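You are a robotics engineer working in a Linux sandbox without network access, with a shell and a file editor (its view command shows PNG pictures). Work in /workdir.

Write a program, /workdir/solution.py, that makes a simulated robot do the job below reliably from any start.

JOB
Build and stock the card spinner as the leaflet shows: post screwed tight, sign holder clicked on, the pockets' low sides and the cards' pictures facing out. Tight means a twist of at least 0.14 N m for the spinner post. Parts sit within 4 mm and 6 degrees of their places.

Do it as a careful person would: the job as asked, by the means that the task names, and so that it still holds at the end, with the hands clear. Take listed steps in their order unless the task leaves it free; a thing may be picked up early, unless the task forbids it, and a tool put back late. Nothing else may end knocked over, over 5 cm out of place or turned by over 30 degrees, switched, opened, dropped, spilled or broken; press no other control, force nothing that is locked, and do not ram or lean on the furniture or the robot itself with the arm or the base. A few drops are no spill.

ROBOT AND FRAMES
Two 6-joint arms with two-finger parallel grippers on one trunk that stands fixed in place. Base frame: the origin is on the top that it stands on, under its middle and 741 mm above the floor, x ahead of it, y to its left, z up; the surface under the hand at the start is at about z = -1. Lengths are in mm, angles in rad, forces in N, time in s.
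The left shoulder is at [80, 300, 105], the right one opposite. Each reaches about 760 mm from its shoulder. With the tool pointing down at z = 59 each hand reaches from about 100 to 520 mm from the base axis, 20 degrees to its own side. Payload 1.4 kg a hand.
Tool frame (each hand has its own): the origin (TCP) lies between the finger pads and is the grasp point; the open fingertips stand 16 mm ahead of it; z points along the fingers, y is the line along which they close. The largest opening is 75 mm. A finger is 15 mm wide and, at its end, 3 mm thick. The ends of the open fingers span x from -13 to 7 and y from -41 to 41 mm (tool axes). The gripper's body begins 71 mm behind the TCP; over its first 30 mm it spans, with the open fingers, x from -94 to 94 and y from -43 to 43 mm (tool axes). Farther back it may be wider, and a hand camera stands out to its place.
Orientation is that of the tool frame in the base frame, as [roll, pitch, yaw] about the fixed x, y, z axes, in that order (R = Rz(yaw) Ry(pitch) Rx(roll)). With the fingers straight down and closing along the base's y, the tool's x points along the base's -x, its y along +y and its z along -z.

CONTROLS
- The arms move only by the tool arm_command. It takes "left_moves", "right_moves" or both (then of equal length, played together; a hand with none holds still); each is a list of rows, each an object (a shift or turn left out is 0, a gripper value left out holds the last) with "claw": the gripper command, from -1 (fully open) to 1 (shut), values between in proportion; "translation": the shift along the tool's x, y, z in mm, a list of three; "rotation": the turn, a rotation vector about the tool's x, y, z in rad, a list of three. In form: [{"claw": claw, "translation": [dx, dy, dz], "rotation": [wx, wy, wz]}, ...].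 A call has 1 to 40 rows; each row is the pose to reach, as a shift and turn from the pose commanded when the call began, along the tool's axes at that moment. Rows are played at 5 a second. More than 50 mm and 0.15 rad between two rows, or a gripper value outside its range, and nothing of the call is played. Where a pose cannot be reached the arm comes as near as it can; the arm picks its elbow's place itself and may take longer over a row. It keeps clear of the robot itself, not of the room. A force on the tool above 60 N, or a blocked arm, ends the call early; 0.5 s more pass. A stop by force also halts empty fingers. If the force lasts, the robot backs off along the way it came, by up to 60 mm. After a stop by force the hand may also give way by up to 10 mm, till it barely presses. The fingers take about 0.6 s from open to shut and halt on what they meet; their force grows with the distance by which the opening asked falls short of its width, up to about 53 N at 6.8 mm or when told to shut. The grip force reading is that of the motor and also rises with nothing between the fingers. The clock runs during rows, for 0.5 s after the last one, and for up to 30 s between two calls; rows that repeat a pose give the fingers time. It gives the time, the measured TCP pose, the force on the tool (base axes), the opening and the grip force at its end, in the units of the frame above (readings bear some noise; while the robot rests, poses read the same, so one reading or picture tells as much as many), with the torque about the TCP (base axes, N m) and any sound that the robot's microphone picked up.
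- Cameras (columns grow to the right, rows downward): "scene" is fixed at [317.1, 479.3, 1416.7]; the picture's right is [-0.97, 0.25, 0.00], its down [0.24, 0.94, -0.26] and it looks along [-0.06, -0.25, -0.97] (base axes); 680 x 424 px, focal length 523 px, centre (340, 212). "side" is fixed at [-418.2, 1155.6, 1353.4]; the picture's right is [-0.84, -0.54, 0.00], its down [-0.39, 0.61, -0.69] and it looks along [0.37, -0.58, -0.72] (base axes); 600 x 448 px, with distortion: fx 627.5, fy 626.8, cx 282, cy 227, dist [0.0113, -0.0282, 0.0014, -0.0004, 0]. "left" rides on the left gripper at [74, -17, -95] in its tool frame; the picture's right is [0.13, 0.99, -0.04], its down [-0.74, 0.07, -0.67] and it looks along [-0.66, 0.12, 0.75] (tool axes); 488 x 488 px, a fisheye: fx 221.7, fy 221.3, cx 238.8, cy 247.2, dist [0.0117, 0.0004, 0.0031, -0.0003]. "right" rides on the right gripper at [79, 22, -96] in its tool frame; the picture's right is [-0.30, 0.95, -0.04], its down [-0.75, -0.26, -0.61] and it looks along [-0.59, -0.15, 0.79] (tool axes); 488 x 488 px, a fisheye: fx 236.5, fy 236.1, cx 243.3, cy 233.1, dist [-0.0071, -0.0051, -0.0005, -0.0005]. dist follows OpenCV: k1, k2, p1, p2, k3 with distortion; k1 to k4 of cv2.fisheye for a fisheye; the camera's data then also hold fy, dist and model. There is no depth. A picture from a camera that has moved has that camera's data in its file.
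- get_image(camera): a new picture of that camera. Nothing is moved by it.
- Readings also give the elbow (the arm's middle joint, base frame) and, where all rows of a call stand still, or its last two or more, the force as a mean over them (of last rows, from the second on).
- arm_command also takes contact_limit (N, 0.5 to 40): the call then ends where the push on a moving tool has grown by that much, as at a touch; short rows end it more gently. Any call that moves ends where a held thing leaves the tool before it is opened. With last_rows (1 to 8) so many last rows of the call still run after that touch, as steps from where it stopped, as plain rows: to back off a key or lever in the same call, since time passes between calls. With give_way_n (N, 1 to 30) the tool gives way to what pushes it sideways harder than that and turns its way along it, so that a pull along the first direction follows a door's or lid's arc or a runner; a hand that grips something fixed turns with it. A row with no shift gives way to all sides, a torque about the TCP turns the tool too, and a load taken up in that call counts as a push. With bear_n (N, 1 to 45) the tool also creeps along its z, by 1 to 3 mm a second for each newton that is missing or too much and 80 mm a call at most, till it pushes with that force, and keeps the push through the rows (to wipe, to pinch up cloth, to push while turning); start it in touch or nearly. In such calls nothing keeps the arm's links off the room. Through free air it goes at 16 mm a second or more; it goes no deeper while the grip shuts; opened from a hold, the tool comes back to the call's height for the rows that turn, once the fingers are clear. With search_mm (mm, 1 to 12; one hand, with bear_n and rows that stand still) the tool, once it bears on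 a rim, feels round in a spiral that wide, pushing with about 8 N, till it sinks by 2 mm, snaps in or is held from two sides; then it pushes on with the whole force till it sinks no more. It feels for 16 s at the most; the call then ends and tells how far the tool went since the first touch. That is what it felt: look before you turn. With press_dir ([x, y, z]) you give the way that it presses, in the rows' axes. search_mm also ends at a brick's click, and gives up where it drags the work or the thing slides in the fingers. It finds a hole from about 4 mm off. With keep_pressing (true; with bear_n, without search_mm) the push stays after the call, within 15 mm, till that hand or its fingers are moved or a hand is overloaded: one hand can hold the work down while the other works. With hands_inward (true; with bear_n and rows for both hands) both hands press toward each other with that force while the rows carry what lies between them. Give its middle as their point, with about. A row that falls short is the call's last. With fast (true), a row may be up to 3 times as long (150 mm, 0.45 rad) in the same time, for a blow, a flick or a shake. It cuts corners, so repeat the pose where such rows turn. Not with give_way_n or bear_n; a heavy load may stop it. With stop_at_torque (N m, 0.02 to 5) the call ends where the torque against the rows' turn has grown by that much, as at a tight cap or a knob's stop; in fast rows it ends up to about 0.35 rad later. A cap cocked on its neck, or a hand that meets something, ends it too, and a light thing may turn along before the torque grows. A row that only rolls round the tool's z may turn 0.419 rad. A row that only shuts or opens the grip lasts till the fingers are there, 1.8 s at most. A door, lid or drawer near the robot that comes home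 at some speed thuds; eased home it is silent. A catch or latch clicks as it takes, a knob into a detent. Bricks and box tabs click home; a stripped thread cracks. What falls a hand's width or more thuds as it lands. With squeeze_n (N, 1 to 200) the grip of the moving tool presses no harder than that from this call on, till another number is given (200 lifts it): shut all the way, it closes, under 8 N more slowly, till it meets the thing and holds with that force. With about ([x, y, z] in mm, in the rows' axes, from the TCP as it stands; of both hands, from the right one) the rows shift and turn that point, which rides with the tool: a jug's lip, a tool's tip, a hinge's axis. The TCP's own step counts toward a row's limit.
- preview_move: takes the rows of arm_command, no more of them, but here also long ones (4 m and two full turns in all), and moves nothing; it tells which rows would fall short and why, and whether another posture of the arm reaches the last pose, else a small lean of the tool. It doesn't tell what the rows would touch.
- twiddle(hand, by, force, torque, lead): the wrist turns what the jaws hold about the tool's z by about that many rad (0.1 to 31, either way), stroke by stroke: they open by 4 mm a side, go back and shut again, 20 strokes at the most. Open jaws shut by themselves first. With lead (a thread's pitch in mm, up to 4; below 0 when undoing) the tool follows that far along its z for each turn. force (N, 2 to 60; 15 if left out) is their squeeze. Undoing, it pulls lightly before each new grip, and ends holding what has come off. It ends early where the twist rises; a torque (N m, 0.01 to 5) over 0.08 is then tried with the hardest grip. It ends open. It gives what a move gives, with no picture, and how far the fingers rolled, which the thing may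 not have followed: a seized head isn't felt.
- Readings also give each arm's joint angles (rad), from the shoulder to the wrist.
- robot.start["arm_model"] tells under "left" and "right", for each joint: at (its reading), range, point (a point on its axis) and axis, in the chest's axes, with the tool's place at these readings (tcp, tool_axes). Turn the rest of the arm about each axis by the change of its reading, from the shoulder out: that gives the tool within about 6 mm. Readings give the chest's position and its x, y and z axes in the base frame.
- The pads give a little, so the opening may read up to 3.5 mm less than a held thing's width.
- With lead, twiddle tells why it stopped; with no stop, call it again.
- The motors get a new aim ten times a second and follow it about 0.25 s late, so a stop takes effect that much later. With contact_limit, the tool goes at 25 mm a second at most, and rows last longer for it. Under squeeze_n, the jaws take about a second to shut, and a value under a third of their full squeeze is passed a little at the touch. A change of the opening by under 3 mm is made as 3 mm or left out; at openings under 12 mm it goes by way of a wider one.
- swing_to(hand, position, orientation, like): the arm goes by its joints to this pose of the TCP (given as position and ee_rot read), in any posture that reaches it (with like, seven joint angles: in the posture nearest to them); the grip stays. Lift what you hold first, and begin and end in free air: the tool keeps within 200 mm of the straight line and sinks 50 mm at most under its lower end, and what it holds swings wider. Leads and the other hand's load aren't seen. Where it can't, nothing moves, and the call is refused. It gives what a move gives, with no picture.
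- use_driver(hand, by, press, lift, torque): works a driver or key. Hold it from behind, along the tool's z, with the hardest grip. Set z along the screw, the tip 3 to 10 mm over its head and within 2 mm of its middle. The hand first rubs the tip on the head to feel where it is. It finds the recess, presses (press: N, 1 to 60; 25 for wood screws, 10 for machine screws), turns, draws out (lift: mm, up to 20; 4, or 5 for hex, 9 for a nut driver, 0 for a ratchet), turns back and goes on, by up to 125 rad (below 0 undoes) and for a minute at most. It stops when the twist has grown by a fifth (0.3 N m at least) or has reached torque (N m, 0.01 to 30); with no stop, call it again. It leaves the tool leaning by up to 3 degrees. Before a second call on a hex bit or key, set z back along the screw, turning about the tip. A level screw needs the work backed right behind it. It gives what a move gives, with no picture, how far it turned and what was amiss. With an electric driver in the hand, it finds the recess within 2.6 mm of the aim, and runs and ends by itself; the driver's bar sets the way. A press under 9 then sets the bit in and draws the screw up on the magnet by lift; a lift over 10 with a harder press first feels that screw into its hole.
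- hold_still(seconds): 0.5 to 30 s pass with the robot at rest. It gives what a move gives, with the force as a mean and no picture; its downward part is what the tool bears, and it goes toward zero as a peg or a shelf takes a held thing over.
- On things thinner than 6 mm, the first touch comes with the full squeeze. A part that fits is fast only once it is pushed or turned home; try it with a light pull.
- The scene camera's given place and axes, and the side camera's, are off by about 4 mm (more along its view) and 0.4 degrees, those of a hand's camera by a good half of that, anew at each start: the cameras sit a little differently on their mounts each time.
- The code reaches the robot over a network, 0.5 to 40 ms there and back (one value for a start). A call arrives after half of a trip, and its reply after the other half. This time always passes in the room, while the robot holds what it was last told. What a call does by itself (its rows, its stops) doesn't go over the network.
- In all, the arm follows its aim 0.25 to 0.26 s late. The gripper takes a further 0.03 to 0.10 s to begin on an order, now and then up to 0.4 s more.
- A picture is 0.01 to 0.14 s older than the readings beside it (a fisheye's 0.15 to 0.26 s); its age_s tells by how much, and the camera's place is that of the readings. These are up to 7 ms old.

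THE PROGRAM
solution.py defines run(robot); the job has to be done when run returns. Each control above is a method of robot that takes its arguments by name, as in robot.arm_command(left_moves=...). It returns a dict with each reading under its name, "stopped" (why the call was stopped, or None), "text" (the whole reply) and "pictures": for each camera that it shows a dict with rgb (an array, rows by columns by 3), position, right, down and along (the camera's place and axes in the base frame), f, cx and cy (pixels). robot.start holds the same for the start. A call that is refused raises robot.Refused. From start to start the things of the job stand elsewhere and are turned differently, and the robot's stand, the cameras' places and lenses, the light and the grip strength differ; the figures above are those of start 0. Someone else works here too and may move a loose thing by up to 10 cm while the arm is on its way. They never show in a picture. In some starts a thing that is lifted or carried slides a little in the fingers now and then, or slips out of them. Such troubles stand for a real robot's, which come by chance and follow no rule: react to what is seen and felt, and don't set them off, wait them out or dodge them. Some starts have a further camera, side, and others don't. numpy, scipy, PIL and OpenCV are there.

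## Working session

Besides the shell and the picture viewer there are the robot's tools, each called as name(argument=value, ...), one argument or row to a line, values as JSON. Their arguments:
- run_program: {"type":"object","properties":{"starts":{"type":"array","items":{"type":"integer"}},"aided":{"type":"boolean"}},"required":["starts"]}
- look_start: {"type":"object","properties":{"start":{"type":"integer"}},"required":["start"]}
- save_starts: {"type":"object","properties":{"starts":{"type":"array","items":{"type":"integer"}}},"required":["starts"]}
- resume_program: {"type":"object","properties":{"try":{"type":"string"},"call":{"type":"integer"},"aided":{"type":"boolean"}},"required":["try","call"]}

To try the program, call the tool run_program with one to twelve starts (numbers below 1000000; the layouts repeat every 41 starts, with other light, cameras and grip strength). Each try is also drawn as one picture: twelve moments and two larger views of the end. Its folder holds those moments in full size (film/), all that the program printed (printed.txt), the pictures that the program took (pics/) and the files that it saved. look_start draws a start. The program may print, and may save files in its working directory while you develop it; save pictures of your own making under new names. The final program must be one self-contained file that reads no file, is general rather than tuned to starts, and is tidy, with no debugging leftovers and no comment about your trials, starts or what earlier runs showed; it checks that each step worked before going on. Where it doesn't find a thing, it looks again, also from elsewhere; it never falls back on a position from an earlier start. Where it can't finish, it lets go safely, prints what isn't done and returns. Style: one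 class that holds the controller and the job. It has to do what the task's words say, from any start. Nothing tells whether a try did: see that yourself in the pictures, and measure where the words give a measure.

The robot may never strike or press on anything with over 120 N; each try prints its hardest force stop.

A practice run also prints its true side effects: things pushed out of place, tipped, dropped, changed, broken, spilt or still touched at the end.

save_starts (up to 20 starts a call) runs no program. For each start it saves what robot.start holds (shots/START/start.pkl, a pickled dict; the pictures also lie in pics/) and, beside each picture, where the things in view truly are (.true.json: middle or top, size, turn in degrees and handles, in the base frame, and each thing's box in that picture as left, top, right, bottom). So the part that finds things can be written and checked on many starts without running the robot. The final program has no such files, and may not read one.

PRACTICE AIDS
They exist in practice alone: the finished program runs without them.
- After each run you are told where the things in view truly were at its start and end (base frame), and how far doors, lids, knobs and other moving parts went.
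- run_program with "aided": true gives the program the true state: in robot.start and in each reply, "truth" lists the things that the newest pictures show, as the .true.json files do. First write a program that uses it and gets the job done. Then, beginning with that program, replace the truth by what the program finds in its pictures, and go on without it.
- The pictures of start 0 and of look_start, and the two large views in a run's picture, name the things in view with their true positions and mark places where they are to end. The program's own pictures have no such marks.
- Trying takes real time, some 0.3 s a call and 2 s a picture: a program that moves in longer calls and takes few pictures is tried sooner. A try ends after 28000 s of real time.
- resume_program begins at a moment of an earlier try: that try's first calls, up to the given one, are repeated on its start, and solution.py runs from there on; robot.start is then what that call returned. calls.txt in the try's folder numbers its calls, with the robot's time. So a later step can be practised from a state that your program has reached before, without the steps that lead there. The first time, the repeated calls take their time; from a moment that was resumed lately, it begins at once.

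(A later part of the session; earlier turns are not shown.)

run_program(
  starts=[273,245,288,303,287,307,317,326],
  aided=true,
)

```text
start 273: the program ran to its end; ended at 2115 s after 1213 calls; force stops 0; side effects: none; picture: runs/049_start273/film.png
truly, at the start (base frame, mm): thrust bearing middle [213.0, 217.0, 7.0], turned -59.0 degrees; spinner turntable middle [253.0, 356.0, 20.0], turned 66.0 degrees; oval sign middle [362.0, 247.0, 31.0], turned -55.0 degrees; card pocket middle [263.0, -176.0, 33.0], turned 103.0 degrees; sleeved greeting middle [282.0, -274.0, 62.0], turned -77.0 degrees; card pocket middle [302.0, -167.0, 33.0], turned 103.0 degrees; sleeved greeting middle [322.0, -264.0, 62.0], turned -77.0 degrees; card pocket middle [342.0, -157.0, 33.0], turned 103.0 degrees; sleeved greeting middle [362.0, -255.0, 62.0], turned -77.0 degrees; card pocket middle [382.0, -148.0, 33.0], turned 103.0 degrees; sleeved greeting middle [408.0, -244.0, 62.0], turned -77.0 degrees; card pocket middle [422.0, -138.0, 33.0], turned 103.0 degrees; sleeved greeting middle [442.0, -236.0, 62.0], turned -77.0 degrees; spinner post middle [328.0, 233.0, 54.0], turned -33.0 degrees; sign holder middle [274.0, 218.0, 16.0], turned -146.0 degrees; pocket rack middle [353.0, -204.0, 8.0], turned -77.0 degrees
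truly, at the end (base frame, mm): thrust bearing middle [370.0, 33.0, 18.0], turned 113.0 degrees; spinner turntable middle [370.0, 33.0, 39.0], turned -41.0 degrees; oval sign middle [371.0, 33.0, 194.0], turned -45.0 degrees; card pocket middle [376.0, 102.0, 58.0], turned 175.0 degrees; sleeved greeting middle [305.0, 61.0, 91.0], turned -113.0 degrees; card pocket middle [324.0, -18.0, 58.0], turned -41.0 degrees; sleeved greeting middle [439.0, 48.0, 91.0], turned 102.0 degrees; card pocket middle [437.0, 48.0, 58.0], turned 102.0 degrees; sleeved greeting middle [377.0, 104.0, 91.0], turned 175.0 degrees; card pocket middle [307.0, 61.0, 58.0], turned -113.0 degrees; sleeved greeting middle [405.0, -26.0, 91.0], turned 30.0 degrees; card pocket middle [405.0, -26.0, 58.0], turned 30.0 degrees; sleeved greeting middle [324.0, -18.0, 91.0], turned -42.0 degrees; spinner post middle [370.0, 33.0, 111.0], turned -166.0 degrees; sign holder middle [370.0, 33.0, 167.0], turned -146.0 degrees; yellow t-shirt middle [166.0, 640.0, 24.0], its own corners (two of the hem, then the upper outer ends) [[176.0, 691.0, -4.0], [183.0, 626.0, -4.0], [202.0, 560.0, -4.0], [116.0, 697.0, -4.0]], the middle of its top edge [162.0, 584.0, 17.0], 20% lying open
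Looking again: the card is not between the fingers.
The spinner is built and stocked.

start 245: the program ran to its end; ended at 2032 s after 1181 calls; force stops 0; side effects: none; picture: runs/049_start245/film.png
truly, at the start (base frame, mm): thrust bearing middle [49.0, 505.0, 8.0], turned -131.0 degrees; spinner turntable middle [70.0, 656.0, 21.0], turned 165.0 degrees; oval sign middle [194.0, 572.0, 33.0], turned -59.0 degrees; card pocket middle [146.0, 147.0, 35.0], turned 106.0 degrees; sleeved greeting middle [178.0, 47.0, 66.0], turned -74.0 degrees; card pocket middle [188.0, 158.0, 35.0], turned 106.0 degrees; sleeved greeting middle [219.0, 59.0, 66.0], turned -74.0 degrees; card pocket middle [229.0, 170.0, 35.0], turned -73.0 degrees; sleeved greeting middle [261.0, 71.0, 66.0], turned -74.0 degrees; card pocket middle [270.0, 182.0, 35.0], turned 106.0 degrees; sleeved greeting middle [302.0, 82.0, 66.0], turned -74.0 degrees; card pocket middle [312.0, 194.0, 35.0], turned 106.0 degrees; sleeved greeting middle [344.0, 94.0, 66.0], turned -74.0 degrees; spinner post middle [123.0, 553.0, 57.0], turned 46.0 degrees; sign holder middle [97.0, 524.0, 17.0], turned 11.0 degrees; card spinner leaflet middle [446.0, 366.0, 128.0], turned -82.0 degrees
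truly, at the end (base frame, mm): thrust bearing middle [240.0, 391.0, 19.0], turned 172.0 degrees; spinner turntable middle [240.0, 392.0, 41.0], turned -80.0 degrees; oval sign middle [240.0, 392.0, 204.0], turned -150.0 degrees; card pocket middle [206.0, 456.0, 62.0], turned -152.0 degrees; sleeved greeting middle [306.0, 360.0, 96.0], turned 63.0 degrees; card pocket middle [290.0, 444.0, 62.0], turned 136.0 degrees; sleeved greeting middle [227.0, 318.0, 96.0], turned -8.0 degrees; card pocket middle [169.0, 380.0, 62.0], turned -80.0 degrees; sleeved greeting middle [166.0, 380.0, 96.0], turned -80.0 degrees; card pocket middle [229.0, 320.0, 62.0], turned -8.0 degrees; sleeved greeting middle [207.0, 455.0, 96.0], turned -152.0 degrees; card pocket middle [305.0, 360.0, 62.0], turned 64.0 degrees; sleeved greeting middle [291.0, 446.0, 96.0], turned 136.0 degrees; spinner post middle [240.0, 391.0, 117.0], turned 156.0 degrees; sign holder middle [240.0, 391.0, 176.0], turned -5.0 degrees; tea towel middle [295.0, -210.0, 16.0], its own corners [[330.0, -333.0, -4.0], [343.0, -185.0, -3.0], [245.0, -128.0, -4.0], [221.0, -301.0, -4.0]], 22% lying open
The spinner is built and stocked.

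start 288: the program ran to its end; ended at 2134 s after 1242 calls; force stops 0; side effects: none; picture: runs/049_start288/film.png
truly, at the start (base frame, mm): thrust bearing middle [271.0, 341.0, 10.0], turned 120.0 degrees; spinner turntable middle [371.0, 469.0, 24.0], turned -168.0 degrees; oval sign middle [445.0, 297.0, 37.0], turned -109.0 degrees; card pocket middle [237.0, -53.0, 39.0], turned 83.0 degrees; sleeved greeting middle [227.0, -164.0, 72.0], turned -97.0 degrees; card pocket middle [283.0, -58.0, 39.0], turned 83.0 degrees; sleeved greeting middle [272.0, -169.0, 72.0], turned -97.0 degrees; card pocket middle [328.0, -64.0, 39.0], turned 83.0 degrees; sleeved greeting middle [318.0, -175.0, 72.0], turned -97.0 degrees; card pocket middle [373.0, -70.0, 39.0], turned 83.0 degrees; sleeved greeting middle [363.0, -181.0, 72.0], turned -97.0 degrees; card pocket middle [419.0, -76.0, 39.0], turned 83.0 degrees; sleeved greeting middle [408.0, -186.0, 72.0], turned -97.0 degrees; spinner post middle [392.0, 304.0, 63.0], turned 133.0 degrees; sign holder middle [511.0, 289.0, 10.0], turned 81.0 degrees; turntable board middle [366.0, 433.0, 8.0], turned -98.0 degrees
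truly, at the end (base frame, mm): thrust bearing middle [418.0, 134.0, 22.0], turned 103.0 degrees; spinner turntable middle [418.0, 134.0, 45.0], turned 101.0 degrees; oval sign middle [418.0, 133.0, 219.0], turned -30.0 degrees; card pocket middle [427.0, 211.0, 67.0], turned 173.0 degrees; sleeved greeting middle [496.0, 148.0, 104.0], turned 101.0 degrees; card pocket middle [494.0, 149.0, 67.0], turned 101.0 degrees; sleeved greeting middle [426.0, 211.0, 104.0], turned 173.0 degrees; card pocket middle [348.0, 167.0, 67.0], turned -115.0 degrees; sleeved greeting middle [347.0, 167.0, 104.0], turned -115.0 degrees; card pocket middle [365.0, 77.0, 67.0], turned -43.0 degrees; sleeved greeting middle [366.0, 76.0, 104.0], turned -43.0 degrees; card pocket middle [456.0, 66.0, 67.0], turned 29.0 degrees; sleeved greeting middle [455.0, 65.0, 104.0], turned 29.0 degrees; spinner post middle [418.0, 134.0, 126.0], turned -99.0 degrees; sign holder middle [418.0, 134.0, 189.0], turned 67.0 degrees; tea towel middle [239.0, -449.0, 17.0], its own corners [[226.0, -576.0, -3.0], [293.0, -444.0, -2.0], [224.0, -355.0, -3.0], [137.0, -506.0, -3.0]], 22% lying open
The spinner is built and stocked.

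start 303: the program ran to its end; ended at 2071 s after 1180 calls; force stops 0; side effects: none; picture: runs/049_start303/film.png
truly, at the start (base frame, mm): thrust bearing middle [300.0, 458.0, 12.0], turned 159.0 degrees; spinner turntable middle [417.0, 569.0, 26.0], turned -175.0 degrees; oval sign middle [465.0, 403.0, 39.0], turned -80.0 degrees; card pocket middle [266.0, 108.0, 41.0], turned 73.0 degrees; sleeved greeting middle [237.0, 1.0, 73.0], turned -107.0 degrees; card pocket middle [310.0, 95.0, 41.0], turned 73.0 degrees; sleeved greeting middle [281.0, -13.0, 73.0], turned -107.0 degrees; card pocket middle [354.0, 82.0, 41.0], turned 73.0 degrees; sleeved greeting middle [325.0, -26.0, 73.0], turned -107.0 degrees; card pocket middle [397.0, 68.0, 41.0], turned 73.0 degrees; sleeved greeting middle [369.0, -39.0, 73.0], turned -107.0 degrees; card pocket middle [441.0, 55.0, 41.0], turned -106.0 degrees; sleeved greeting middle [412.0, -52.0, 73.0], turned -107.0 degrees; spinner post middle [418.0, 437.0, 65.0], turned 147.0 degrees; sign holder middle [352.0, 443.0, 21.0], turned 1.0 degrees; tea towel middle [221.0, -293.0, 19.0], its own corners [[196.0, -419.0, -1.0], [275.0, -294.0, 0.0], [215.0, -198.0, -1.0], [114.0, -340.0, -1.0]], 22% lying open
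truly, at the end (base frame, mm): thrust bearing middle [430.0, 272.0, 24.0], turned 7.0 degrees; spinner turntable middle [430.0, 273.0, 47.0], turned -97.0 degrees; oval sign middle [430.0, 273.0, 220.0], turned -1.0 degrees; card pocket middle [486.0, 220.0, 69.0], turned 47.0 degrees; sleeved greeting middle [351.0, 284.0, 106.0], turned -97.0 degrees; card pocket middle [398.0, 203.0, 69.0], turned -25.0 degrees; sleeved greeting middle [414.0, 348.0, 106.0], turned -169.0 degrees; card pocket middle [353.0, 282.0, 69.0], turned -97.0 degrees; sleeved greeting middle [500.0, 310.0, 106.0], turned 119.0 degrees; card pocket middle [415.0, 348.0, 69.0], turned -169.0 degrees; sleeved greeting middle [486.0, 220.0, 106.0], turned 48.0 degrees; card pocket middle [497.0, 310.0, 69.0], turned 119.0 degrees; sleeved greeting middle [398.0, 202.0, 106.0], turned -25.0 degrees; spinner post middle [430.0, 273.0, 127.0], turned -17.0 degrees; sign holder middle [430.0, 273.0, 190.0], turned -29.0 degrees; tea towel middle [221.0, -293.0, 19.0], its own corners [[196.0, -419.0, -1.0], [275.0, -294.0, 0.0], [215.0, -198.0, -1.0], [114.0, -340.0, -1.0]], 22% lying open
The spinner is built and stocked.

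start 287: the program ran to its end; ended at 2583 s after 2108 calls; force stops 0; side effects: none; picture: runs/049_start287/film.png
truly, at the start (base frame, mm): thrust bearing middle [223.0, 329.0, 13.0], turned -27.0 degrees; spinner turntable middle [300.0, 475.0, 27.0], turned 118.0 degrees; oval sign middle [396.0, 327.0, 40.0], turned 86.0 degrees; card pocket middle [241.0, -55.0, 42.0], turned 90.0 degrees; sleeved greeting middle [245.0, -168.0, 75.0], turned -90.0 degrees; card pocket middle [287.0, -55.0, 42.0], turned 90.0 degrees; sleeved greeting middle [291.0, -168.0, 75.0], turned -90.0 degrees; card pocket middle [334.0, -55.0, 42.0], turned 90.0 degrees; sleeved greeting middle [338.0, -168.0, 75.0], turned -90.0 degrees; card pocket middle [380.0, -55.0, 42.0], turned 90.0 degrees; sleeved greeting middle [384.0, -168.0, 75.0], turned -90.0 degrees; card pocket middle [427.0, -55.0, 42.0], turned 90.0 degrees; sleeved greeting middle [431.0, -168.0, 75.0], turned -90.0 degrees; spinner post middle [331.0, 315.0, 66.0], turned 41.0 degrees; sign holder middle [279.0, 331.0, 22.0], turned 70.0 degrees; spinner foot middle [379.0, 178.0, 42.0], turned -99.0 degrees
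truly, at the end (base frame, mm): thrust bearing middle [382.0, 178.0, 25.0], turned -88.0 degrees; spinner turntable middle [381.0, 178.0, 48.0], turned 74.0 degrees; oval sign middle [396.0, 327.0, 40.0], turned 86.0 degrees; card pocket middle [241.0, -55.0, 42.0], turned 90.0 degrees; sleeved greeting middle [245.0, -168.0, 75.0], turned -90.0 degrees; card pocket middle [287.0, -55.0, 42.0], turned 90.0 degrees; sleeved greeting middle [291.0, -168.0, 75.0], turned -90.0 degrees; card pocket middle [334.0, -55.0, 42.0], turned 90.0 degrees; sleeved greeting middle [338.0, -168.0, 75.0], turned -90.0 degrees; card pocket middle [380.0, -55.0, 42.0], turned 90.0 degrees; sleeved greeting middle [384.0, -168.0, 75.0], turned -90.0 degrees; card pocket middle [427.0, -55.0, 42.0], turned 90.0 degrees; sleeved greeting middle [431.0, -168.0, 75.0], turned -90.0 degrees; spinner post middle [381.0, 178.0, 130.0], turned 91.0 degrees; sign holder middle [279.0, 331.0, 22.0], turned 70.0 degrees; tea towel middle [317.0, -440.0, 20.0], its own corners [[330.0, -567.0, 0.0], [369.0, -425.0, 1.0], [284.0, -351.0, 0.0], [228.0, -516.0, 0.0]], 22% lying open
Stopping: a part does not go home.
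Not done: the post screwed tight, the pockets in their slots, the cards in the pockets, the holder clicked on, the sign in its holder.

start 307: the program ran to its end; ended at 1966 s after 1145 calls; force stops 0; side effects: none; picture: runs/049_start307/film.png
truly, at the start (base frame, mm): thrust bearing middle [296.0, 277.0, 13.0], turned 18.0 degrees; spinner turntable middle [401.0, 390.0, 26.0], turned 95.0 degrees; oval sign middle [455.0, 249.0, 38.0], turned 77.0 degrees; card pocket middle [224.0, -51.0, 40.0], turned 79.0 degrees; sleeved greeting middle [201.0, -154.0, 71.0], turned -101.0 degrees; card pocket middle [267.0, -59.0, 40.0], turned 79.0 degrees; sleeved greeting middle [244.0, -162.0, 71.0], turned -101.0 degrees; card pocket middle [309.0, -67.0, 40.0], turned 79.0 degrees; sleeved greeting middle [287.0, -170.0, 71.0], turned -101.0 degrees; card pocket middle [352.0, -75.0, 40.0], turned 79.0 degrees; sleeved greeting middle [329.0, -178.0, 71.0], turned -101.0 degrees; card pocket middle [395.0, -83.0, 40.0], turned -102.0 degrees; sleeved greeting middle [372.0, -186.0, 71.0], turned -101.0 degrees; spinner post middle [396.0, 268.0, 63.0], turned -132.0 degrees; sign holder middle [347.0, 265.0, 22.0], turned 1.0 degrees; turntable board middle [393.0, 356.0, 11.0], turned -103.0 degrees
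truly, at the end (base frame, mm): thrust bearing middle [348.0, 83.0, 24.0], turned 14.0 degrees; spinner turntable middle [348.0, 83.0, 46.0], turned 170.0 degrees; oval sign middle [348.0, 83.0, 211.0], turned 150.0 degrees; card pocket middle [295.0, 32.0, 67.0], turned -46.0 degrees; sleeved greeting middle [423.0, 93.0, 102.0], turned 98.0 degrees; card pocket middle [283.0, 117.0, 67.0], turned -118.0 degrees; sleeved greeting middle [379.0, 17.0, 102.0], turned 26.0 degrees; card pocket middle [380.0, 16.0, 67.0], turned 26.0 degrees; sleeved greeting middle [360.0, 155.0, 102.0], turned 172.0 degrees; card pocket middle [361.0, 155.0, 67.0], turned 171.0 degrees; sleeved greeting middle [294.0, 29.0, 102.0], turned -46.0 degrees; card pocket middle [421.0, 93.0, 67.0], turned 98.0 degrees; sleeved greeting middle [283.0, 117.0, 102.0], turned -118.0 degrees; spinner post middle [348.0, 83.0, 123.0], turned -120.0 degrees; sign holder middle [348.0, 83.0, 183.0], turned -29.0 degrees; tea towel middle [201.0, -456.0, 21.0], its own corners [[184.0, -583.0, 0.0], [255.0, -453.0, 2.0], [188.0, -362.0, 0.0], [97.0, -511.0, 0.0]], 22% lying open
The spinner is built and stocked.

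start 317: the program ran to its end; ended at 1928 s after 1065 calls; force stops 0; side effects: none; picture: runs/049_start317/film.png
truly, at the start (base frame, mm): thrust bearing middle [234.0, 338.0, 5.0], turned -121.0 degrees; spinner turntable middle [416.0, 474.0, 18.0], turned -156.0 degrees; oval sign middle [376.0, 329.0, 30.0], turned -114.0 degrees; card pocket middle [220.0, -39.0, 32.0], turned 87.0 degrees; sleeved greeting middle [212.0, -143.0, 63.0], turned -93.0 degrees; card pocket middle [263.0, -41.0, 32.0], turned 87.0 degrees; sleeved greeting middle [255.0, -145.0, 63.0], turned -93.0 degrees; card pocket middle [306.0, -43.0, 32.0], turned 87.0 degrees; sleeved greeting middle [298.0, -147.0, 63.0], turned -93.0 degrees; card pocket middle [349.0, -45.0, 32.0], turned 87.0 degrees; sleeved greeting middle [341.0, -149.0, 63.0], turned -93.0 degrees; card pocket middle [392.0, -47.0, 32.0], turned 87.0 degrees; sleeved greeting middle [384.0, -152.0, 63.0], turned -93.0 degrees; spinner post middle [348.0, 342.0, 55.0], turned -139.0 degrees; sign holder middle [289.0, 319.0, 14.0], turned -20.0 degrees; spinner foot middle [353.0, 177.0, 32.0], turned -46.0 degrees
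truly, at the end (base frame, mm): thrust bearing middle [351.0, 174.0, 16.0], turned -112.0 degrees; spinner turntable middle [351.0, 175.0, 38.0], turned -139.0 degrees; oval sign middle [351.0, 175.0, 202.0], turned -30.0 degrees; card pocket middle [303.0, 229.0, 59.0], turned -138.0 degrees; sleeved greeting middle [422.0, 160.0, 94.0], turned -104.0 degrees; card pocket middle [284.0, 146.0, 59.0], turned -67.0 degrees; sleeved greeting middle [302.0, 229.0, 94.0], turned -138.0 degrees; card pocket middle [358.0, 102.0, 59.0], turned 5.0 degrees; sleeved greeting middle [284.0, 146.0, 94.0], turned -67.0 degrees; card pocket middle [422.0, 159.0, 59.0], turned 76.0 degrees; sleeved greeting middle [388.0, 238.0, 94.0], turned 150.0 degrees; card pocket middle [388.0, 238.0, 59.0], turned 150.0 degrees; sleeved greeting middle [357.0, 103.0, 94.0], turned 5.0 degrees; spinner post middle [351.0, 174.0, 114.0], turned -105.0 degrees; sign holder middle [351.0, 174.0, 174.0], turned -5.0 degrees; tea towel middle [235.0, -442.0, 13.0], its own corners [[229.0, -570.0, -7.0], [288.0, -434.0, -6.0], [214.0, -349.0, -7.0], [136.0, -505.0, -7.0]], 22% lying open
The spinner is built and stocked.

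start 326: the program ran to its end; ended at 2147 s after 1204 calls; force stops 0; side effects: none; picture: runs/049_start326/film.png
truly, at the start (base frame, mm): thrust bearing middle [182.0, 237.0, 9.0], turned -100.0 degrees; spinner turntable middle [283.0, 368.0, 24.0], turned 132.0 degrees; oval sign middle [374.0, 212.0, 37.0], turned -132.0 degrees; card pocket middle [161.0, -122.0, 39.0], turned 91.0 degrees; sleeved greeting middle [167.0, -236.0, 72.0], turned -89.0 degrees; card pocket middle [208.0, -121.0, 39.0], turned 91.0 degrees; sleeved greeting middle [214.0, -235.0, 72.0], turned -89.0 degrees; card pocket middle [255.0, -120.0, 39.0], turned 91.0 degrees; sleeved greeting middle [260.0, -234.0, 72.0], turned -89.0 degrees; card pocket middle [301.0, -119.0, 39.0], turned 91.0 degrees; sleeved greeting middle [307.0, -233.0, 72.0], turned -89.0 degrees; card pocket middle [348.0, -119.0, 39.0], turned 91.0 degrees; sleeved greeting middle [354.0, -232.0, 72.0], turned -89.0 degrees; spinner post middle [313.0, 218.0, 63.0], turned 45.0 degrees; sign holder middle [244.0, 204.0, 19.0], turned -78.0 degrees; turntable board middle [278.0, 331.0, 7.0], turned -98.0 degrees
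truly, at the end (base frame, mm): thrust bearing middle [345.0, 30.0, 21.0], turned 133.0 degrees; spinner turntable middle [344.0, 30.0, 45.0], turned -29.0 degrees; oval sign middle [344.0, 30.0, 222.0], turned 134.0 degrees; card pocket middle [267.0, 45.0, 67.0], turned -101.0 degrees; sleeved greeting middle [265.0, 46.0, 105.0], turned -101.0 degrees; card pocket middle [334.0, 108.0, 67.0], turned -173.0 degrees; sleeved greeting middle [334.0, 111.0, 105.0], turned -173.0 degrees; card pocket middle [397.0, -28.0, 67.0], turned 43.0 degrees; sleeved greeting middle [415.0, 63.0, 105.0], turned 115.0 degrees; card pocket middle [305.0, -39.0, 67.0], turned -30.0 degrees; sleeved greeting middle [305.0, -38.0, 105.0], turned -30.0 degrees; card pocket middle [415.0, 63.0, 67.0], turned 115.0 degrees; sleeved greeting middle [400.0, -29.0, 105.0], turned 43.0 degrees; spinner post middle [344.0, 30.0, 127.0], turned -79.0 degrees; sign holder middle [344.0, 30.0, 192.0], turned -63.0 degrees; tea towel middle [198.0, -544.0, 16.0], its own corners [[195.0, -672.0, -4.0], [251.0, -535.0, -3.0], [175.0, -451.0, -4.0], [100.0, -609.0, -4.0]], 22% lying open
The spinner is built and stocked.
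```

```bash
cd /workdir && for s in 273 245 288 303 287 307 317 326; do echo $s $(grep "^picture" runs/049_start$s/trace.txt | cut -c9-); done; dev/tt 049_start287 "TWIST|STANDING|MOVE|DONE" 170 | head -70
```

```text
273 -2.17 -4.34 -6.17 -8.7 -1.49
245 -1.8 -3.13 -3.86 -1.78 -0.76
288 -1.89 -5.14 -5.59 -4.44 -4.32
303 -1.9 -3.78 -4.87 -3.98 -4.34
287 -3.22 -7.53 -6.92 -5.09 -3.19
307 -0.81 -2.88 -4.95 -5.58 -5.32
317 0.36 -3.8 -6.77 -4.56 -2.32
326 -2.71 -2.74 -3.86 -5.71 -8.44
MOVE bearing left 0.46 to foot pitch 24 0. 0. 11. swivel 0 call 110 t 175.1
DONE bearing 0.57 206 0.56 0.1 0.1 -0.1 -0.7 0.3 -0. err -1.5 -4.6 -4. tilt 0.0/0 set
MOVE turntable left 0.22 to foot pitch 24 0. 0. 28. swivel 0 call 162 t 275.6
DONE turntable 0.77 886 0.77 0.2 0.1 0. -0. -0. -0.2 err -0.5 -4.2 -4.5 yaw 0 tilt 0.0/0 set
MOVE post left 0.45 to foot pitch 32 0. 0. 71. swivel 0 call 212 t 353.4
TWIST 4 0. 0. 0. 0. 0.03 0.05 0.09 0.06
STANDING 5.69 0 379 178 135.0 -46 0 379 178 42.0 -99 0
TWIST 4 0.06 0.05 0.12 0.06 0.11 0.01 0.06 0.05
STANDING 5.47 0.23 379 178 135.0 169 0 379 178 42.0 -99 0
TWIST 4 0.05 0.1 0.1 0.1 0.09 0.11 0.09 0.07
STANDING 5.02 0.67 379 178 135.0 24 0 379 178 42.0 -99 0
TWIST 4 0.04 0.08 0.08 0.07 0.11 0.1 0.14 0.05
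STANDING 4.48 1.21 379 178 134.0 -118 0 379 178 42.0 -99 0
TWIST 4 0. 0.09 0.04 0.01 0.05 0.11 0.11 0.02
STANDING 4.31 1.39 379 178 134.0 103 0 379 178 42.0 -99 0
TWIST 4 0.05 0.05 0.09 0.11 0.07 0.08 0.07 0.05
STANDING 3.73 1.96 379 178 133.0 -42 0 379 178 42.0 -99 0
TWIST 4 0.06 0.06 0.07 0.13 0.01 0.07 0.06 0.07
STANDING 3.32 2.37 379 178 133.0 174 0 379 178 42.0 -99 0
TWIST 4 0.01 0.08 0.09 0.04 0.08 0.11 0.05 0.05
STANDING 2.86 2.83 379 178 132.0 31 0 379 178 42.0 -99 0
TWIST 4 0.08 0.08 0.05 0.05 0.1 0.02 0.02 -0.02
STANDING 2.37 3.32 379 178 132.0 -108 0 379 178 42.0 -99 0
TWIST 4 0.1 0.11 0.04 0.1 0.07 0.05 0.05 0.05
STANDING 1.86 3.84 379 178 132.0 108 0 379 178 42.0 -99 0
TWIST 4 0.06 0.06 0.1 0.07 0.14 0.12 0.09 0.08
STANDING 1.53 4.17 379 178 131.0 -39 0 379 178 42.0 -99 0
TWIST 4 0.08 0.06 0.08 0.08 0.05 0.07 0.08 0.1 
STANDING 1.22 4.47 379 178 131.0 176 0 379 178 42.0 -99 0
TWIST 4 0.02 0.03 0.1 0.22 0.23 0.22 0.15 0.26
STANDING 0.98 4.71 380 177 130.0 91 0 380 177 42.0 -100 0
TWIST 4 0.4 0.18 0.24 0.29 0.29 0.31 0.04 0.3 
STANDING 0.88 4.82 380 176 130.0 89 0 380 176 42.0 -101 0
TWIST 4 0.33 0.05 0.3 0.35 0.24 0.31 -0.02 0.31
STANDING 0.73 4.96 380 176 130.0 89 0 380 176 42.0 -101 0
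TWIST 4 0.4 0.03 0.28 0.29 0.28 0.54 -0.01 0.3 
STANDING 0.94 4.75 380 176 130.0 89 0 380 176 42.0 -101 0
TWIST 4 0.49 0.06 0.24 0.25 0.29 0.39 0.16 0.35
STANDING 1.11 4.58 380 176 130.0 89 0 380 176 42.0 -101 0
DONE post 0.51 239 0.42 -0.1 0.8 0. 0.1 0.1 -0. err -1.8 -5.5 -3.2 tilt 0.0/0 set
TWIST 4 0.29
STANDING -0.65 0 380 176 130.0 89 0 380 176 42.0 -101 0
TWIST 4 0.28
STANDING -1.04 0.38 380 176 130.0 89 0 380 176 42.0 -101 0
TWIST 4 0.29
STANDING -0.78 0.12 380 176 130.0 89 0 380 176 42.0 -101 0
TWIST 4 0.25
STANDING -0.77 0.11 380 176 130.0 89 0 380 176 42.0 -101 0
TWIST 4 0.29
STANDING -0.69 0.03 380 176 130.0 89 0 380 176 42.0 -101 0
TWIST 4 0.26
STANDING -0.58 -0.08 380 176 130.0 89 0 380 176 42.0 -101 0
TWIST 4 0.18
STANDING -0.68 0.02 380 176 130.0 89 0 380 176 42.0 -101 0
TWIST 4 0.23
STANDING -0.53 -0.12 380 176 130.0 89 0 380 176 42.0 -101 0
TWIST 4 0.27
STANDING -0.54 -0.11 380 176 130.0 89 0 380 176 42.0 -101 0
TWIST 4 0.28
STANDING -0.76 0.1 380 176 130.0 89 0 380 176 42.0 -101 0
TWIST 4 0.31
STANDING -0.36 -0.29 380 176 130.0 89 0 380 176 42.0 -101 0
TWIST 4 0.3
STANDING -0.67 0.02 380 176 130.0 89 0 380 176 42.0 -101 0
TWIST 4 0.29
STANDING -0.52 -0.13 380 176 130.0 89 0 380 176 42.0 -101 0
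TWIST 4 0.27
STANDING -0.8 0.15 380 176 130.0 89 0 380 176 42.0 -101 0
TWIST 4 0.32
STANDING -0.31 -0.34 380 176 130.0 89 0 380 176 42.0 -101 0
```

```bash
cd /workdir && for d in runs/*/; do [ -f $d/trace.txt ] && grep -q "^picture" $d/trace.txt && echo $(basename $d) $(grep "^picture" $d/trace.txt | cut -c9-); done; grep -n "def print_seen" -A28 src/c_fit.py
```

```text
027_start124 -3.0 -5.94 -5.63 -5.38 -3.61
027_start125 -0.63 -2.45 -4.8 -4.09 -1.92
027_start126 -3.85 -7.22 -6.93 -4.23 -2.34
027_start127 -2.72 -4.81 -5.92 -6.25 -5.23
027_start129 -0.83 -3.23 -3.77 -3.01 -1.08
027_start130 -1.65 -3.52 -6.7 -4.45 -1.17
027_start131 -1.28 -2.06 -4.26 -3.44 -2.25
028_start127 -3.72 -5.48 -6.1 -4.82 -3.73
028_start131 -1.22 -2.08 -4.14 -3.47 -2.17
028_start133 -0.31 -3.07 -4.9 -3.59 -2.14
028_start138 -0.7 -1.76 -2.15 -0.61 -0.0
028_start145 -1.21 -2.38 -3.86 -1.88 -2.07
028_start150 -2.73 -4.52 -6.02 -7.32 -0.79
028_start159 -0.38 -2.01 -2.4 -2.35 -2.39
028_start169 -1.01 -2.81 -6.22 -1.61 -1.95
031_start131 -0.31 -1.3 -3.04 -2.86 -1.6
031_start153 -4.01 -5.52 -3.62 -2.21 -3.12
031_start165 -4.8 -6.38 -5.04 -4.66 -2.61
031_start168 -2.23 -4.84 -6.02 -5.71 -4.2
031_start175 -1.35 -5.03 -6.56 -5.42 -1.94
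031_start180 -2.23 -4.55 -3.5 -3.71 -3.85
031_start186 -1.1 -2.4 -4.62 -4.82 -3.78
031_start191 -2.77 -4.2 -4.95 -5.61 -0.93
031_start192 -1.97 -3.85 -3.63 -1.08 -1.0
031_start198 -1.88 -3.01 -4.51 -4.71 -3.91
031_start200 -1.09 -3.16 -4.84 -3.78 -1.32
031_start204 -0.97 -1.56 -1.81 -2.13 -2.72
041_start206 -2.43 -3.84 -5.45 -7.47 -4.66
041_start210 -0.78 -1.72 -3.39 -1.47 -2.88
041_start232 -2.94 -4.17 -5.61 -7.59 -2.06
041_start235 -0.44 -1.48 -2.84 -4.63 -3.53
041_start238 -1.72 -4.93 -5.16 -3.81 -1.55
041_start239 -2.54 -2.61 -4.06 -4.24 -3.17
041_start241 -2.92 -1.57 -2.04 -1.76 -1.47
041_start245 -1.64 -3.11 -3.78 -1.95 -0.76
043_start210 -0.52 -1.49 -4.74 -2.91 -3.52
043_start232 -2.98 -4.2 -5.69 -7.51 -1.94
043_start241 -2.52 -3.53 -3.97 -2.96 -2.81
043_start245 -0.92 -0.68 -1.53 -1.89 -1.6
043_start248 -3.45 -3.45 -2.43 -3.27 -3.0
043_start262 -2.88 -5.57 -6.52 -5.79 -3.51
043_start274 -2.1 -3.29 -2.45 -1.85 -1.2
049_start245 -1.8 -3.13 -3.86 -1.78 -0.76
049_start273 -2.17 -4.34 -6.17 -8.7 -1.49
049_start287 -3.22 -7.53 -6.92 -5.09 -3.19
049_start288 -1.89 -5.14 -5.59 -4.44 -4.32
049_start303 -1.9 -3.78 -4.87 -3.98 -4.34
049_start307 -0.81 -2.88 -4.95 -5.58 -5.32
049_start317 0.36 -3.8 -6.77 -4.56 -2.32
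049_start326 -2.71 -2.74 -3.86 -5.71 -8.44
199:def print_seen(view, patch, bodies):
200-    """How much of a flat patch (a grid of points) a view shows, and how dark its fine print is."""
201-    seen = in_sight(view, patch.reshape(-1, 3), bodies).reshape(patch.shape[:2])
202-    seen = cv2.erode(np.uint8(seen), np.ones((7, 7))) > 0
203-    marks = cv2.morphologyEx(sample(view.tones, pixels_of(view, patch)).mean(2), cv2.MORPH_BLACKHAT, np.ones((7, 1)))
204-    return seen.mean(), np.percentile(marks[seen], 90) if seen.any() else 0.0
```

```bash
cd /workdir && for d in runs/03[1-9]*/ runs/04*/; do if [ -f $d/trace.txt ] && grep -q "^TWIST" $d/trace.txt; then echo $(basename $d) n=$(grep -c "^TWIST" $d/trace.txt) grip $(grep "screw_on<" $d/trace.txt | grep -v move_f | sed -n 3p | sed 's/.*gap//; s/ t .*//') "|" $(grep "^TWIST" $d/trace.txt | head -17 | tail -2 | tr -d '[]' | cut -c7- | sed 's/ 0\. / 0 /g; s/  */ /g; s/0\././g; s/\( 0\)* *\.* *$//' | tr '\n' '|'); fi; done
```

```text
031_start131 n=11 grip 13.6 56.3 | 4.0 .02 .06 .01 .05 .01 .1 .08 .03|4.0 .05 .04 .19 .47 .45|
031_start165 n=13 grip 15.7 58.0 | 4.0 .06 .09 .09 .09 .08 .11 .22 .55|4.0 .65 .56|
031_start168 n=17 grip 13.8 54.4 | 1.0 .25 .25 .31 .26 .18 .29|16.0 .25 .41 .32|
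031_start175 n=9 grip 15.2 54.0 | 4.0 .08 .01 .05 .09 .06 .06 .07 .05 .07|4.0 .05 .07 .1 .24 .41 .48|
031_start180 n=12 grip 15.6 53.3 | 4.0 .07 .05 .06 .01 .01 .02 .09 .02|4.0 .03 .02 .12 .17 .54 .34|
031_start186 n=12 grip 14.8 58.1 | 4.0 .04 .04 .06 .06 .06 .08 .15 .47|4.0 .55 .47|
031_start192 n=13 grip 15.3 55.4 | 4.0 .02 .05 .05 .09 .08 .02 .01|4.0 .01 .1 .06 .14 .19 .45 .49|
031_start200 n=15 grip 14.8 58.7 | 1.0 .21 .24 .26 .2 .25 .28 .27 .3|1.0 .09 .31 .34 .2 .32 .3|
039_start191 n=14 grip 13.7 58.0 | 4.0 .06 .03 .05 .16 .24 .08|1.0 .11 .29 .41 .33|
041_start206 n=14 grip 15.6 58.1 | 4.0 .07 .05 .07 .06 -.01 .04|4.0 .05 .05 .1 .15 .41 .48|
041_start210 n=16 grip 16.1 55.8 | 4.0 .04 .07 .04 .07 .07 .04|4.0 .08 .1 .24 .34 .31|
041_start232 n=16 grip 13.8 58.0 | 1.0 .39 .3 .28 .36 .28 .33|16.0 .42 .41|
041_start235 n=11 grip 14.9 50.1 | 4.0 .23 .28 .28 .29 .23 .16 .26 .3 .28 .24|4.0 .24 .29 .32|
041_start238 n=16 grip 13.9 54.6 | 4.0 .23 .3 .19 .25 .23 .25 .21|1.0 .24 .4 .34|
041_start239 n=12 grip 14.6 51.3 | 4.0 .01 .07 .02 -.04 .07 .08 .08 .29|4.0 .21 .31 .34|
041_start241 n=15 grip 15.0 58.7 | 4.0 .01 .06 .07 .06 .06 .08 .02|4.0 .02 .11 .29 .36 .45|
043_start210 n=13 grip 16.2 55.7 | 4.0 .07 .05 .05 .1 .04 .22 .27 .42|1.0 .32 .2 .31 .54|
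043_start232 n=14 grip 13.8 58.4 | 1.0 .26 .31 .32 .31 .27 .31 .17|16.0 .32 .44|
043_start241 n=17 grip 15.0 59.0 | 4.0 .07 .1 .06 .06 .03 .09|4.0 .06 .1 .13 .25 .33 .34|
043_start245 n=9 grip 14.7 52.8 | 4.0 .06 .02 -.08 .03 .07 .1 .08 .02 .01|4.0 .03 .06 .17 .49 .76|
043_start248 n=12 grip 15.9 59.2 | 4.0 .04 .05 .1 .06 .12 .09 .07 .04|4.0 .04 .08 .02 .05 .06 .18 .55|
043_start262 n=12 grip 15.6 52.8 | 4.0 .07 .07 .21 .35 .21 .25 .2 .26 .31|1.0 .36 .36|
043_start274 n=12 grip 15.3 55.5 | 4.0 .06 .07 .02 .04 .06 .03 .08 .18|4.0 .6|
049_start245 n=9 grip 14.7 53.2 | 4.0 .04 .06 .03 .1 .05 .03 .08 .08 .03|4.0 .04 .09 .1 .26 .54|
049_start273 n=12 grip 13.8 58.1 | 1.0 .34 .23 .3 .41 .27 .18 .27 .32|16.0 .26 .4 .47|
049_start287 n=167 grip 16.0 53.5 | 4.0 .4 .03 .28 .29 .28 .54 -.01 .3|4.0 .49 .06 .24 .25 .29 .39 .16 .35|
049_start288 n=13 grip 15.7 58.2 | 4.0 .02 .07 .03 .04 .1 .07 .12 .49|4.0 .54|
049_start303 n=12 grip 15.6 53.1 | 4.0 .04 .1 .08 .12 .03 .09 .1 .02|4.0 .04 .08 .08 .33 .4|
049_start307 n=15 grip 14.6 58.2 | 4.0 .08 .07 .06 .09 .02 .03 .1|4.0 .07 .07 .25 .62|
049_start317 n=9 grip 14.9 50.0 | 4.0 .08 .09 .06 .1 .04 .08 .09 .02 .06 .1|4.0 .13 .26 .46 .21 .33 .33|
049_start326 n=13 grip 16.2 56.2 | 4.0 .02 .03 .09 .11 .07 .03 .05|4.0 .03 .07 .11 .08 .21 .41 .43|
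```

```bash
cd /workdir/dev && sed -n 1,60p lib.py
```

```text
import sys,pickle,time,glob
import os
_s=''.join(open(_f).read() for _f in sorted(glob.glob('/workdir/src/[a-w]_*.py')));_p='/tmp/all_%d.py'%os.getpid();open(_p,'w').write(_s);exec(compile(_s,_p,'exec'))
from cam import grid
np.set_printoptions(precision=2,suppress=True,linewidth=190)
def loadrun(run,calls=None,prep=True):
    run=glob.glob(f'/workdir/runs/{run}')[0]
    d=pickle.load(open(run+'/log.pkl','rb'));V=[];job=d['job']=fakejob(d)
    F=sorted((int(f.split('/')[-1].split('_')[0]),f) for f in glob.glob(run+'/pics/*.png') if 'left' in f or 'right' in f)[-len(d['views']):]
    for v,(_,f) in zip(d['views'],F):
        if calls and not calls[0]<=v['call']<=calls[1]: continue
        v=SimpleNamespace(**v);v.rgb=cv2.imread(f)[...,::-1].copy()
        if prep: prepare(v)
        v.pose0=v.pose;job.situate(v);v.tool=true_pose(v.hand,v.joints,d['err'][v.hand]);V.append(v)
    d['views']=V;d['by']={v.call:v for v in V}
    return d
def plane(v,o,a,b,w,h,res=0.2,step=10,T=np.eye(4),dots=True):
    """rectified view of the plane o + X a + Y b, Y upward in the picture"""
    X,Y=np.meshgrid(np.arange(w[0],w[1],res),np.arange(h[1],h[0],-res))
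    P=np.array(o)+X[...,None]*np.array(a)+Y[...,None]*np.array(b)
    uv=project(v.lens,apply(inverse(v.pose)@T,P)).astype(np.float32)
    im=cv2.remap(v.rgb,uv[...,0],uv[...,1],cv2.INTER_LANCZOS4)
    if dots:
      for y in range(-300,300,step):
        for x in range(-300,300,step):
            cv2.circle(im,(int((x-w[0])/res),int((h[1]-y)/res)),2 if x==y==0 else 1,(255,0,0),-1)
        if y%(2*step)==0: cv2.putText(im,str(y),(0,int((h[1]-y)/res)+4),0,.35,(255,255,0))
    return im
def side(v,o,w,h,**k):
    a=unit(np.cross(np.array(o)-v.pose[:3,3],UP));return plane(v,o,a,UP,w,h,**k)
def zoom(v,P,size,n=300,draw=(),occ=True):
    """upright pinhole view toward P, size mm across, with outlines of (shape,pose) drawn"""
    e=v.pose[:3,3];a=unit(np.array(P)-e);r=unit(np.cross(a,UP));d=np.cross(a,r);D=norm(np.array(P)-e);res=size/n
    X,Y=np.meshgrid((np.arange(n)-n/2)*res,(np.arange(n)-n/2)*res)
    uv=pixels_of(v,np.array(P)+X[...,None]*r+Y[...,None]*d).astype(np.float32);im=cv2.remap(v.rgb,uv[...,0],uv[...,1],cv2.INTER_LANCZOS4)
    for k,(s,T) in enumerate(draw):
        E=moved(T,outline(s,apply(inverse(T),e)))[:,:3]
        if occ: E=E[in_sight(v,E,list(draw))]
        E=E-e
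        for x,y in zip(E@r/(E@a)*D/res+n/2,E@d/(E@a)*D/res+n/2):
            if 0<=x<n-1 and 0<=y<n-1: im[int(y):int(y)+2,int(x):int(x)+2]=[(255,0,0),(0,0,255),(255,255,0)][k%3]
    return im
def recal(V):
    c,n=calibrate(V)
    for v in V:
        prepare(v);v.tool=true_pose(v.hand,v.joints,c[v.hand]);v.pose=v.tool@nudged(v.mount,c[v.hand].mount);v.robot=gripper(v.tool,getattr(v,'gap',75))
    return c,n

def plog(*a): print(*[round(float(x),2) if isinstance(x,(float,np.floating)) else x for x in a])
def fakejob(d,i=-1):
    job=SpinnerJob(SimpleNamespace(start=d['log'][i][4]))
    for h in HANDS: job.arms[h].error=d['err'][h]
    return job
def alltruth(V): return list({(t['name'],tuple(t['centre'])):t for v in V for t in v.truth or [] if 'centre' in t}.values())
def showfit(run,ids,size=None,n=250,cols=4,plain=True,at=None):
    run=glob.glob(f'/workdir/runs/{run}')[0].split('/')[-1];X=pickle.load(open(f'/workdir/runs/{run}/log.pkl','rb'))['extra'];ims=[]
    for i in ids:
        x=X[i];d=loadrun(run,calls=(min(x['calls']),max(x['calls'])));K=kit(x['size']);s=K[x['name']].shape
        for c in x['calls'][:2]:
            v=d['by'][c];P=apply(x['pose'],s.middle if at is None else at)
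```

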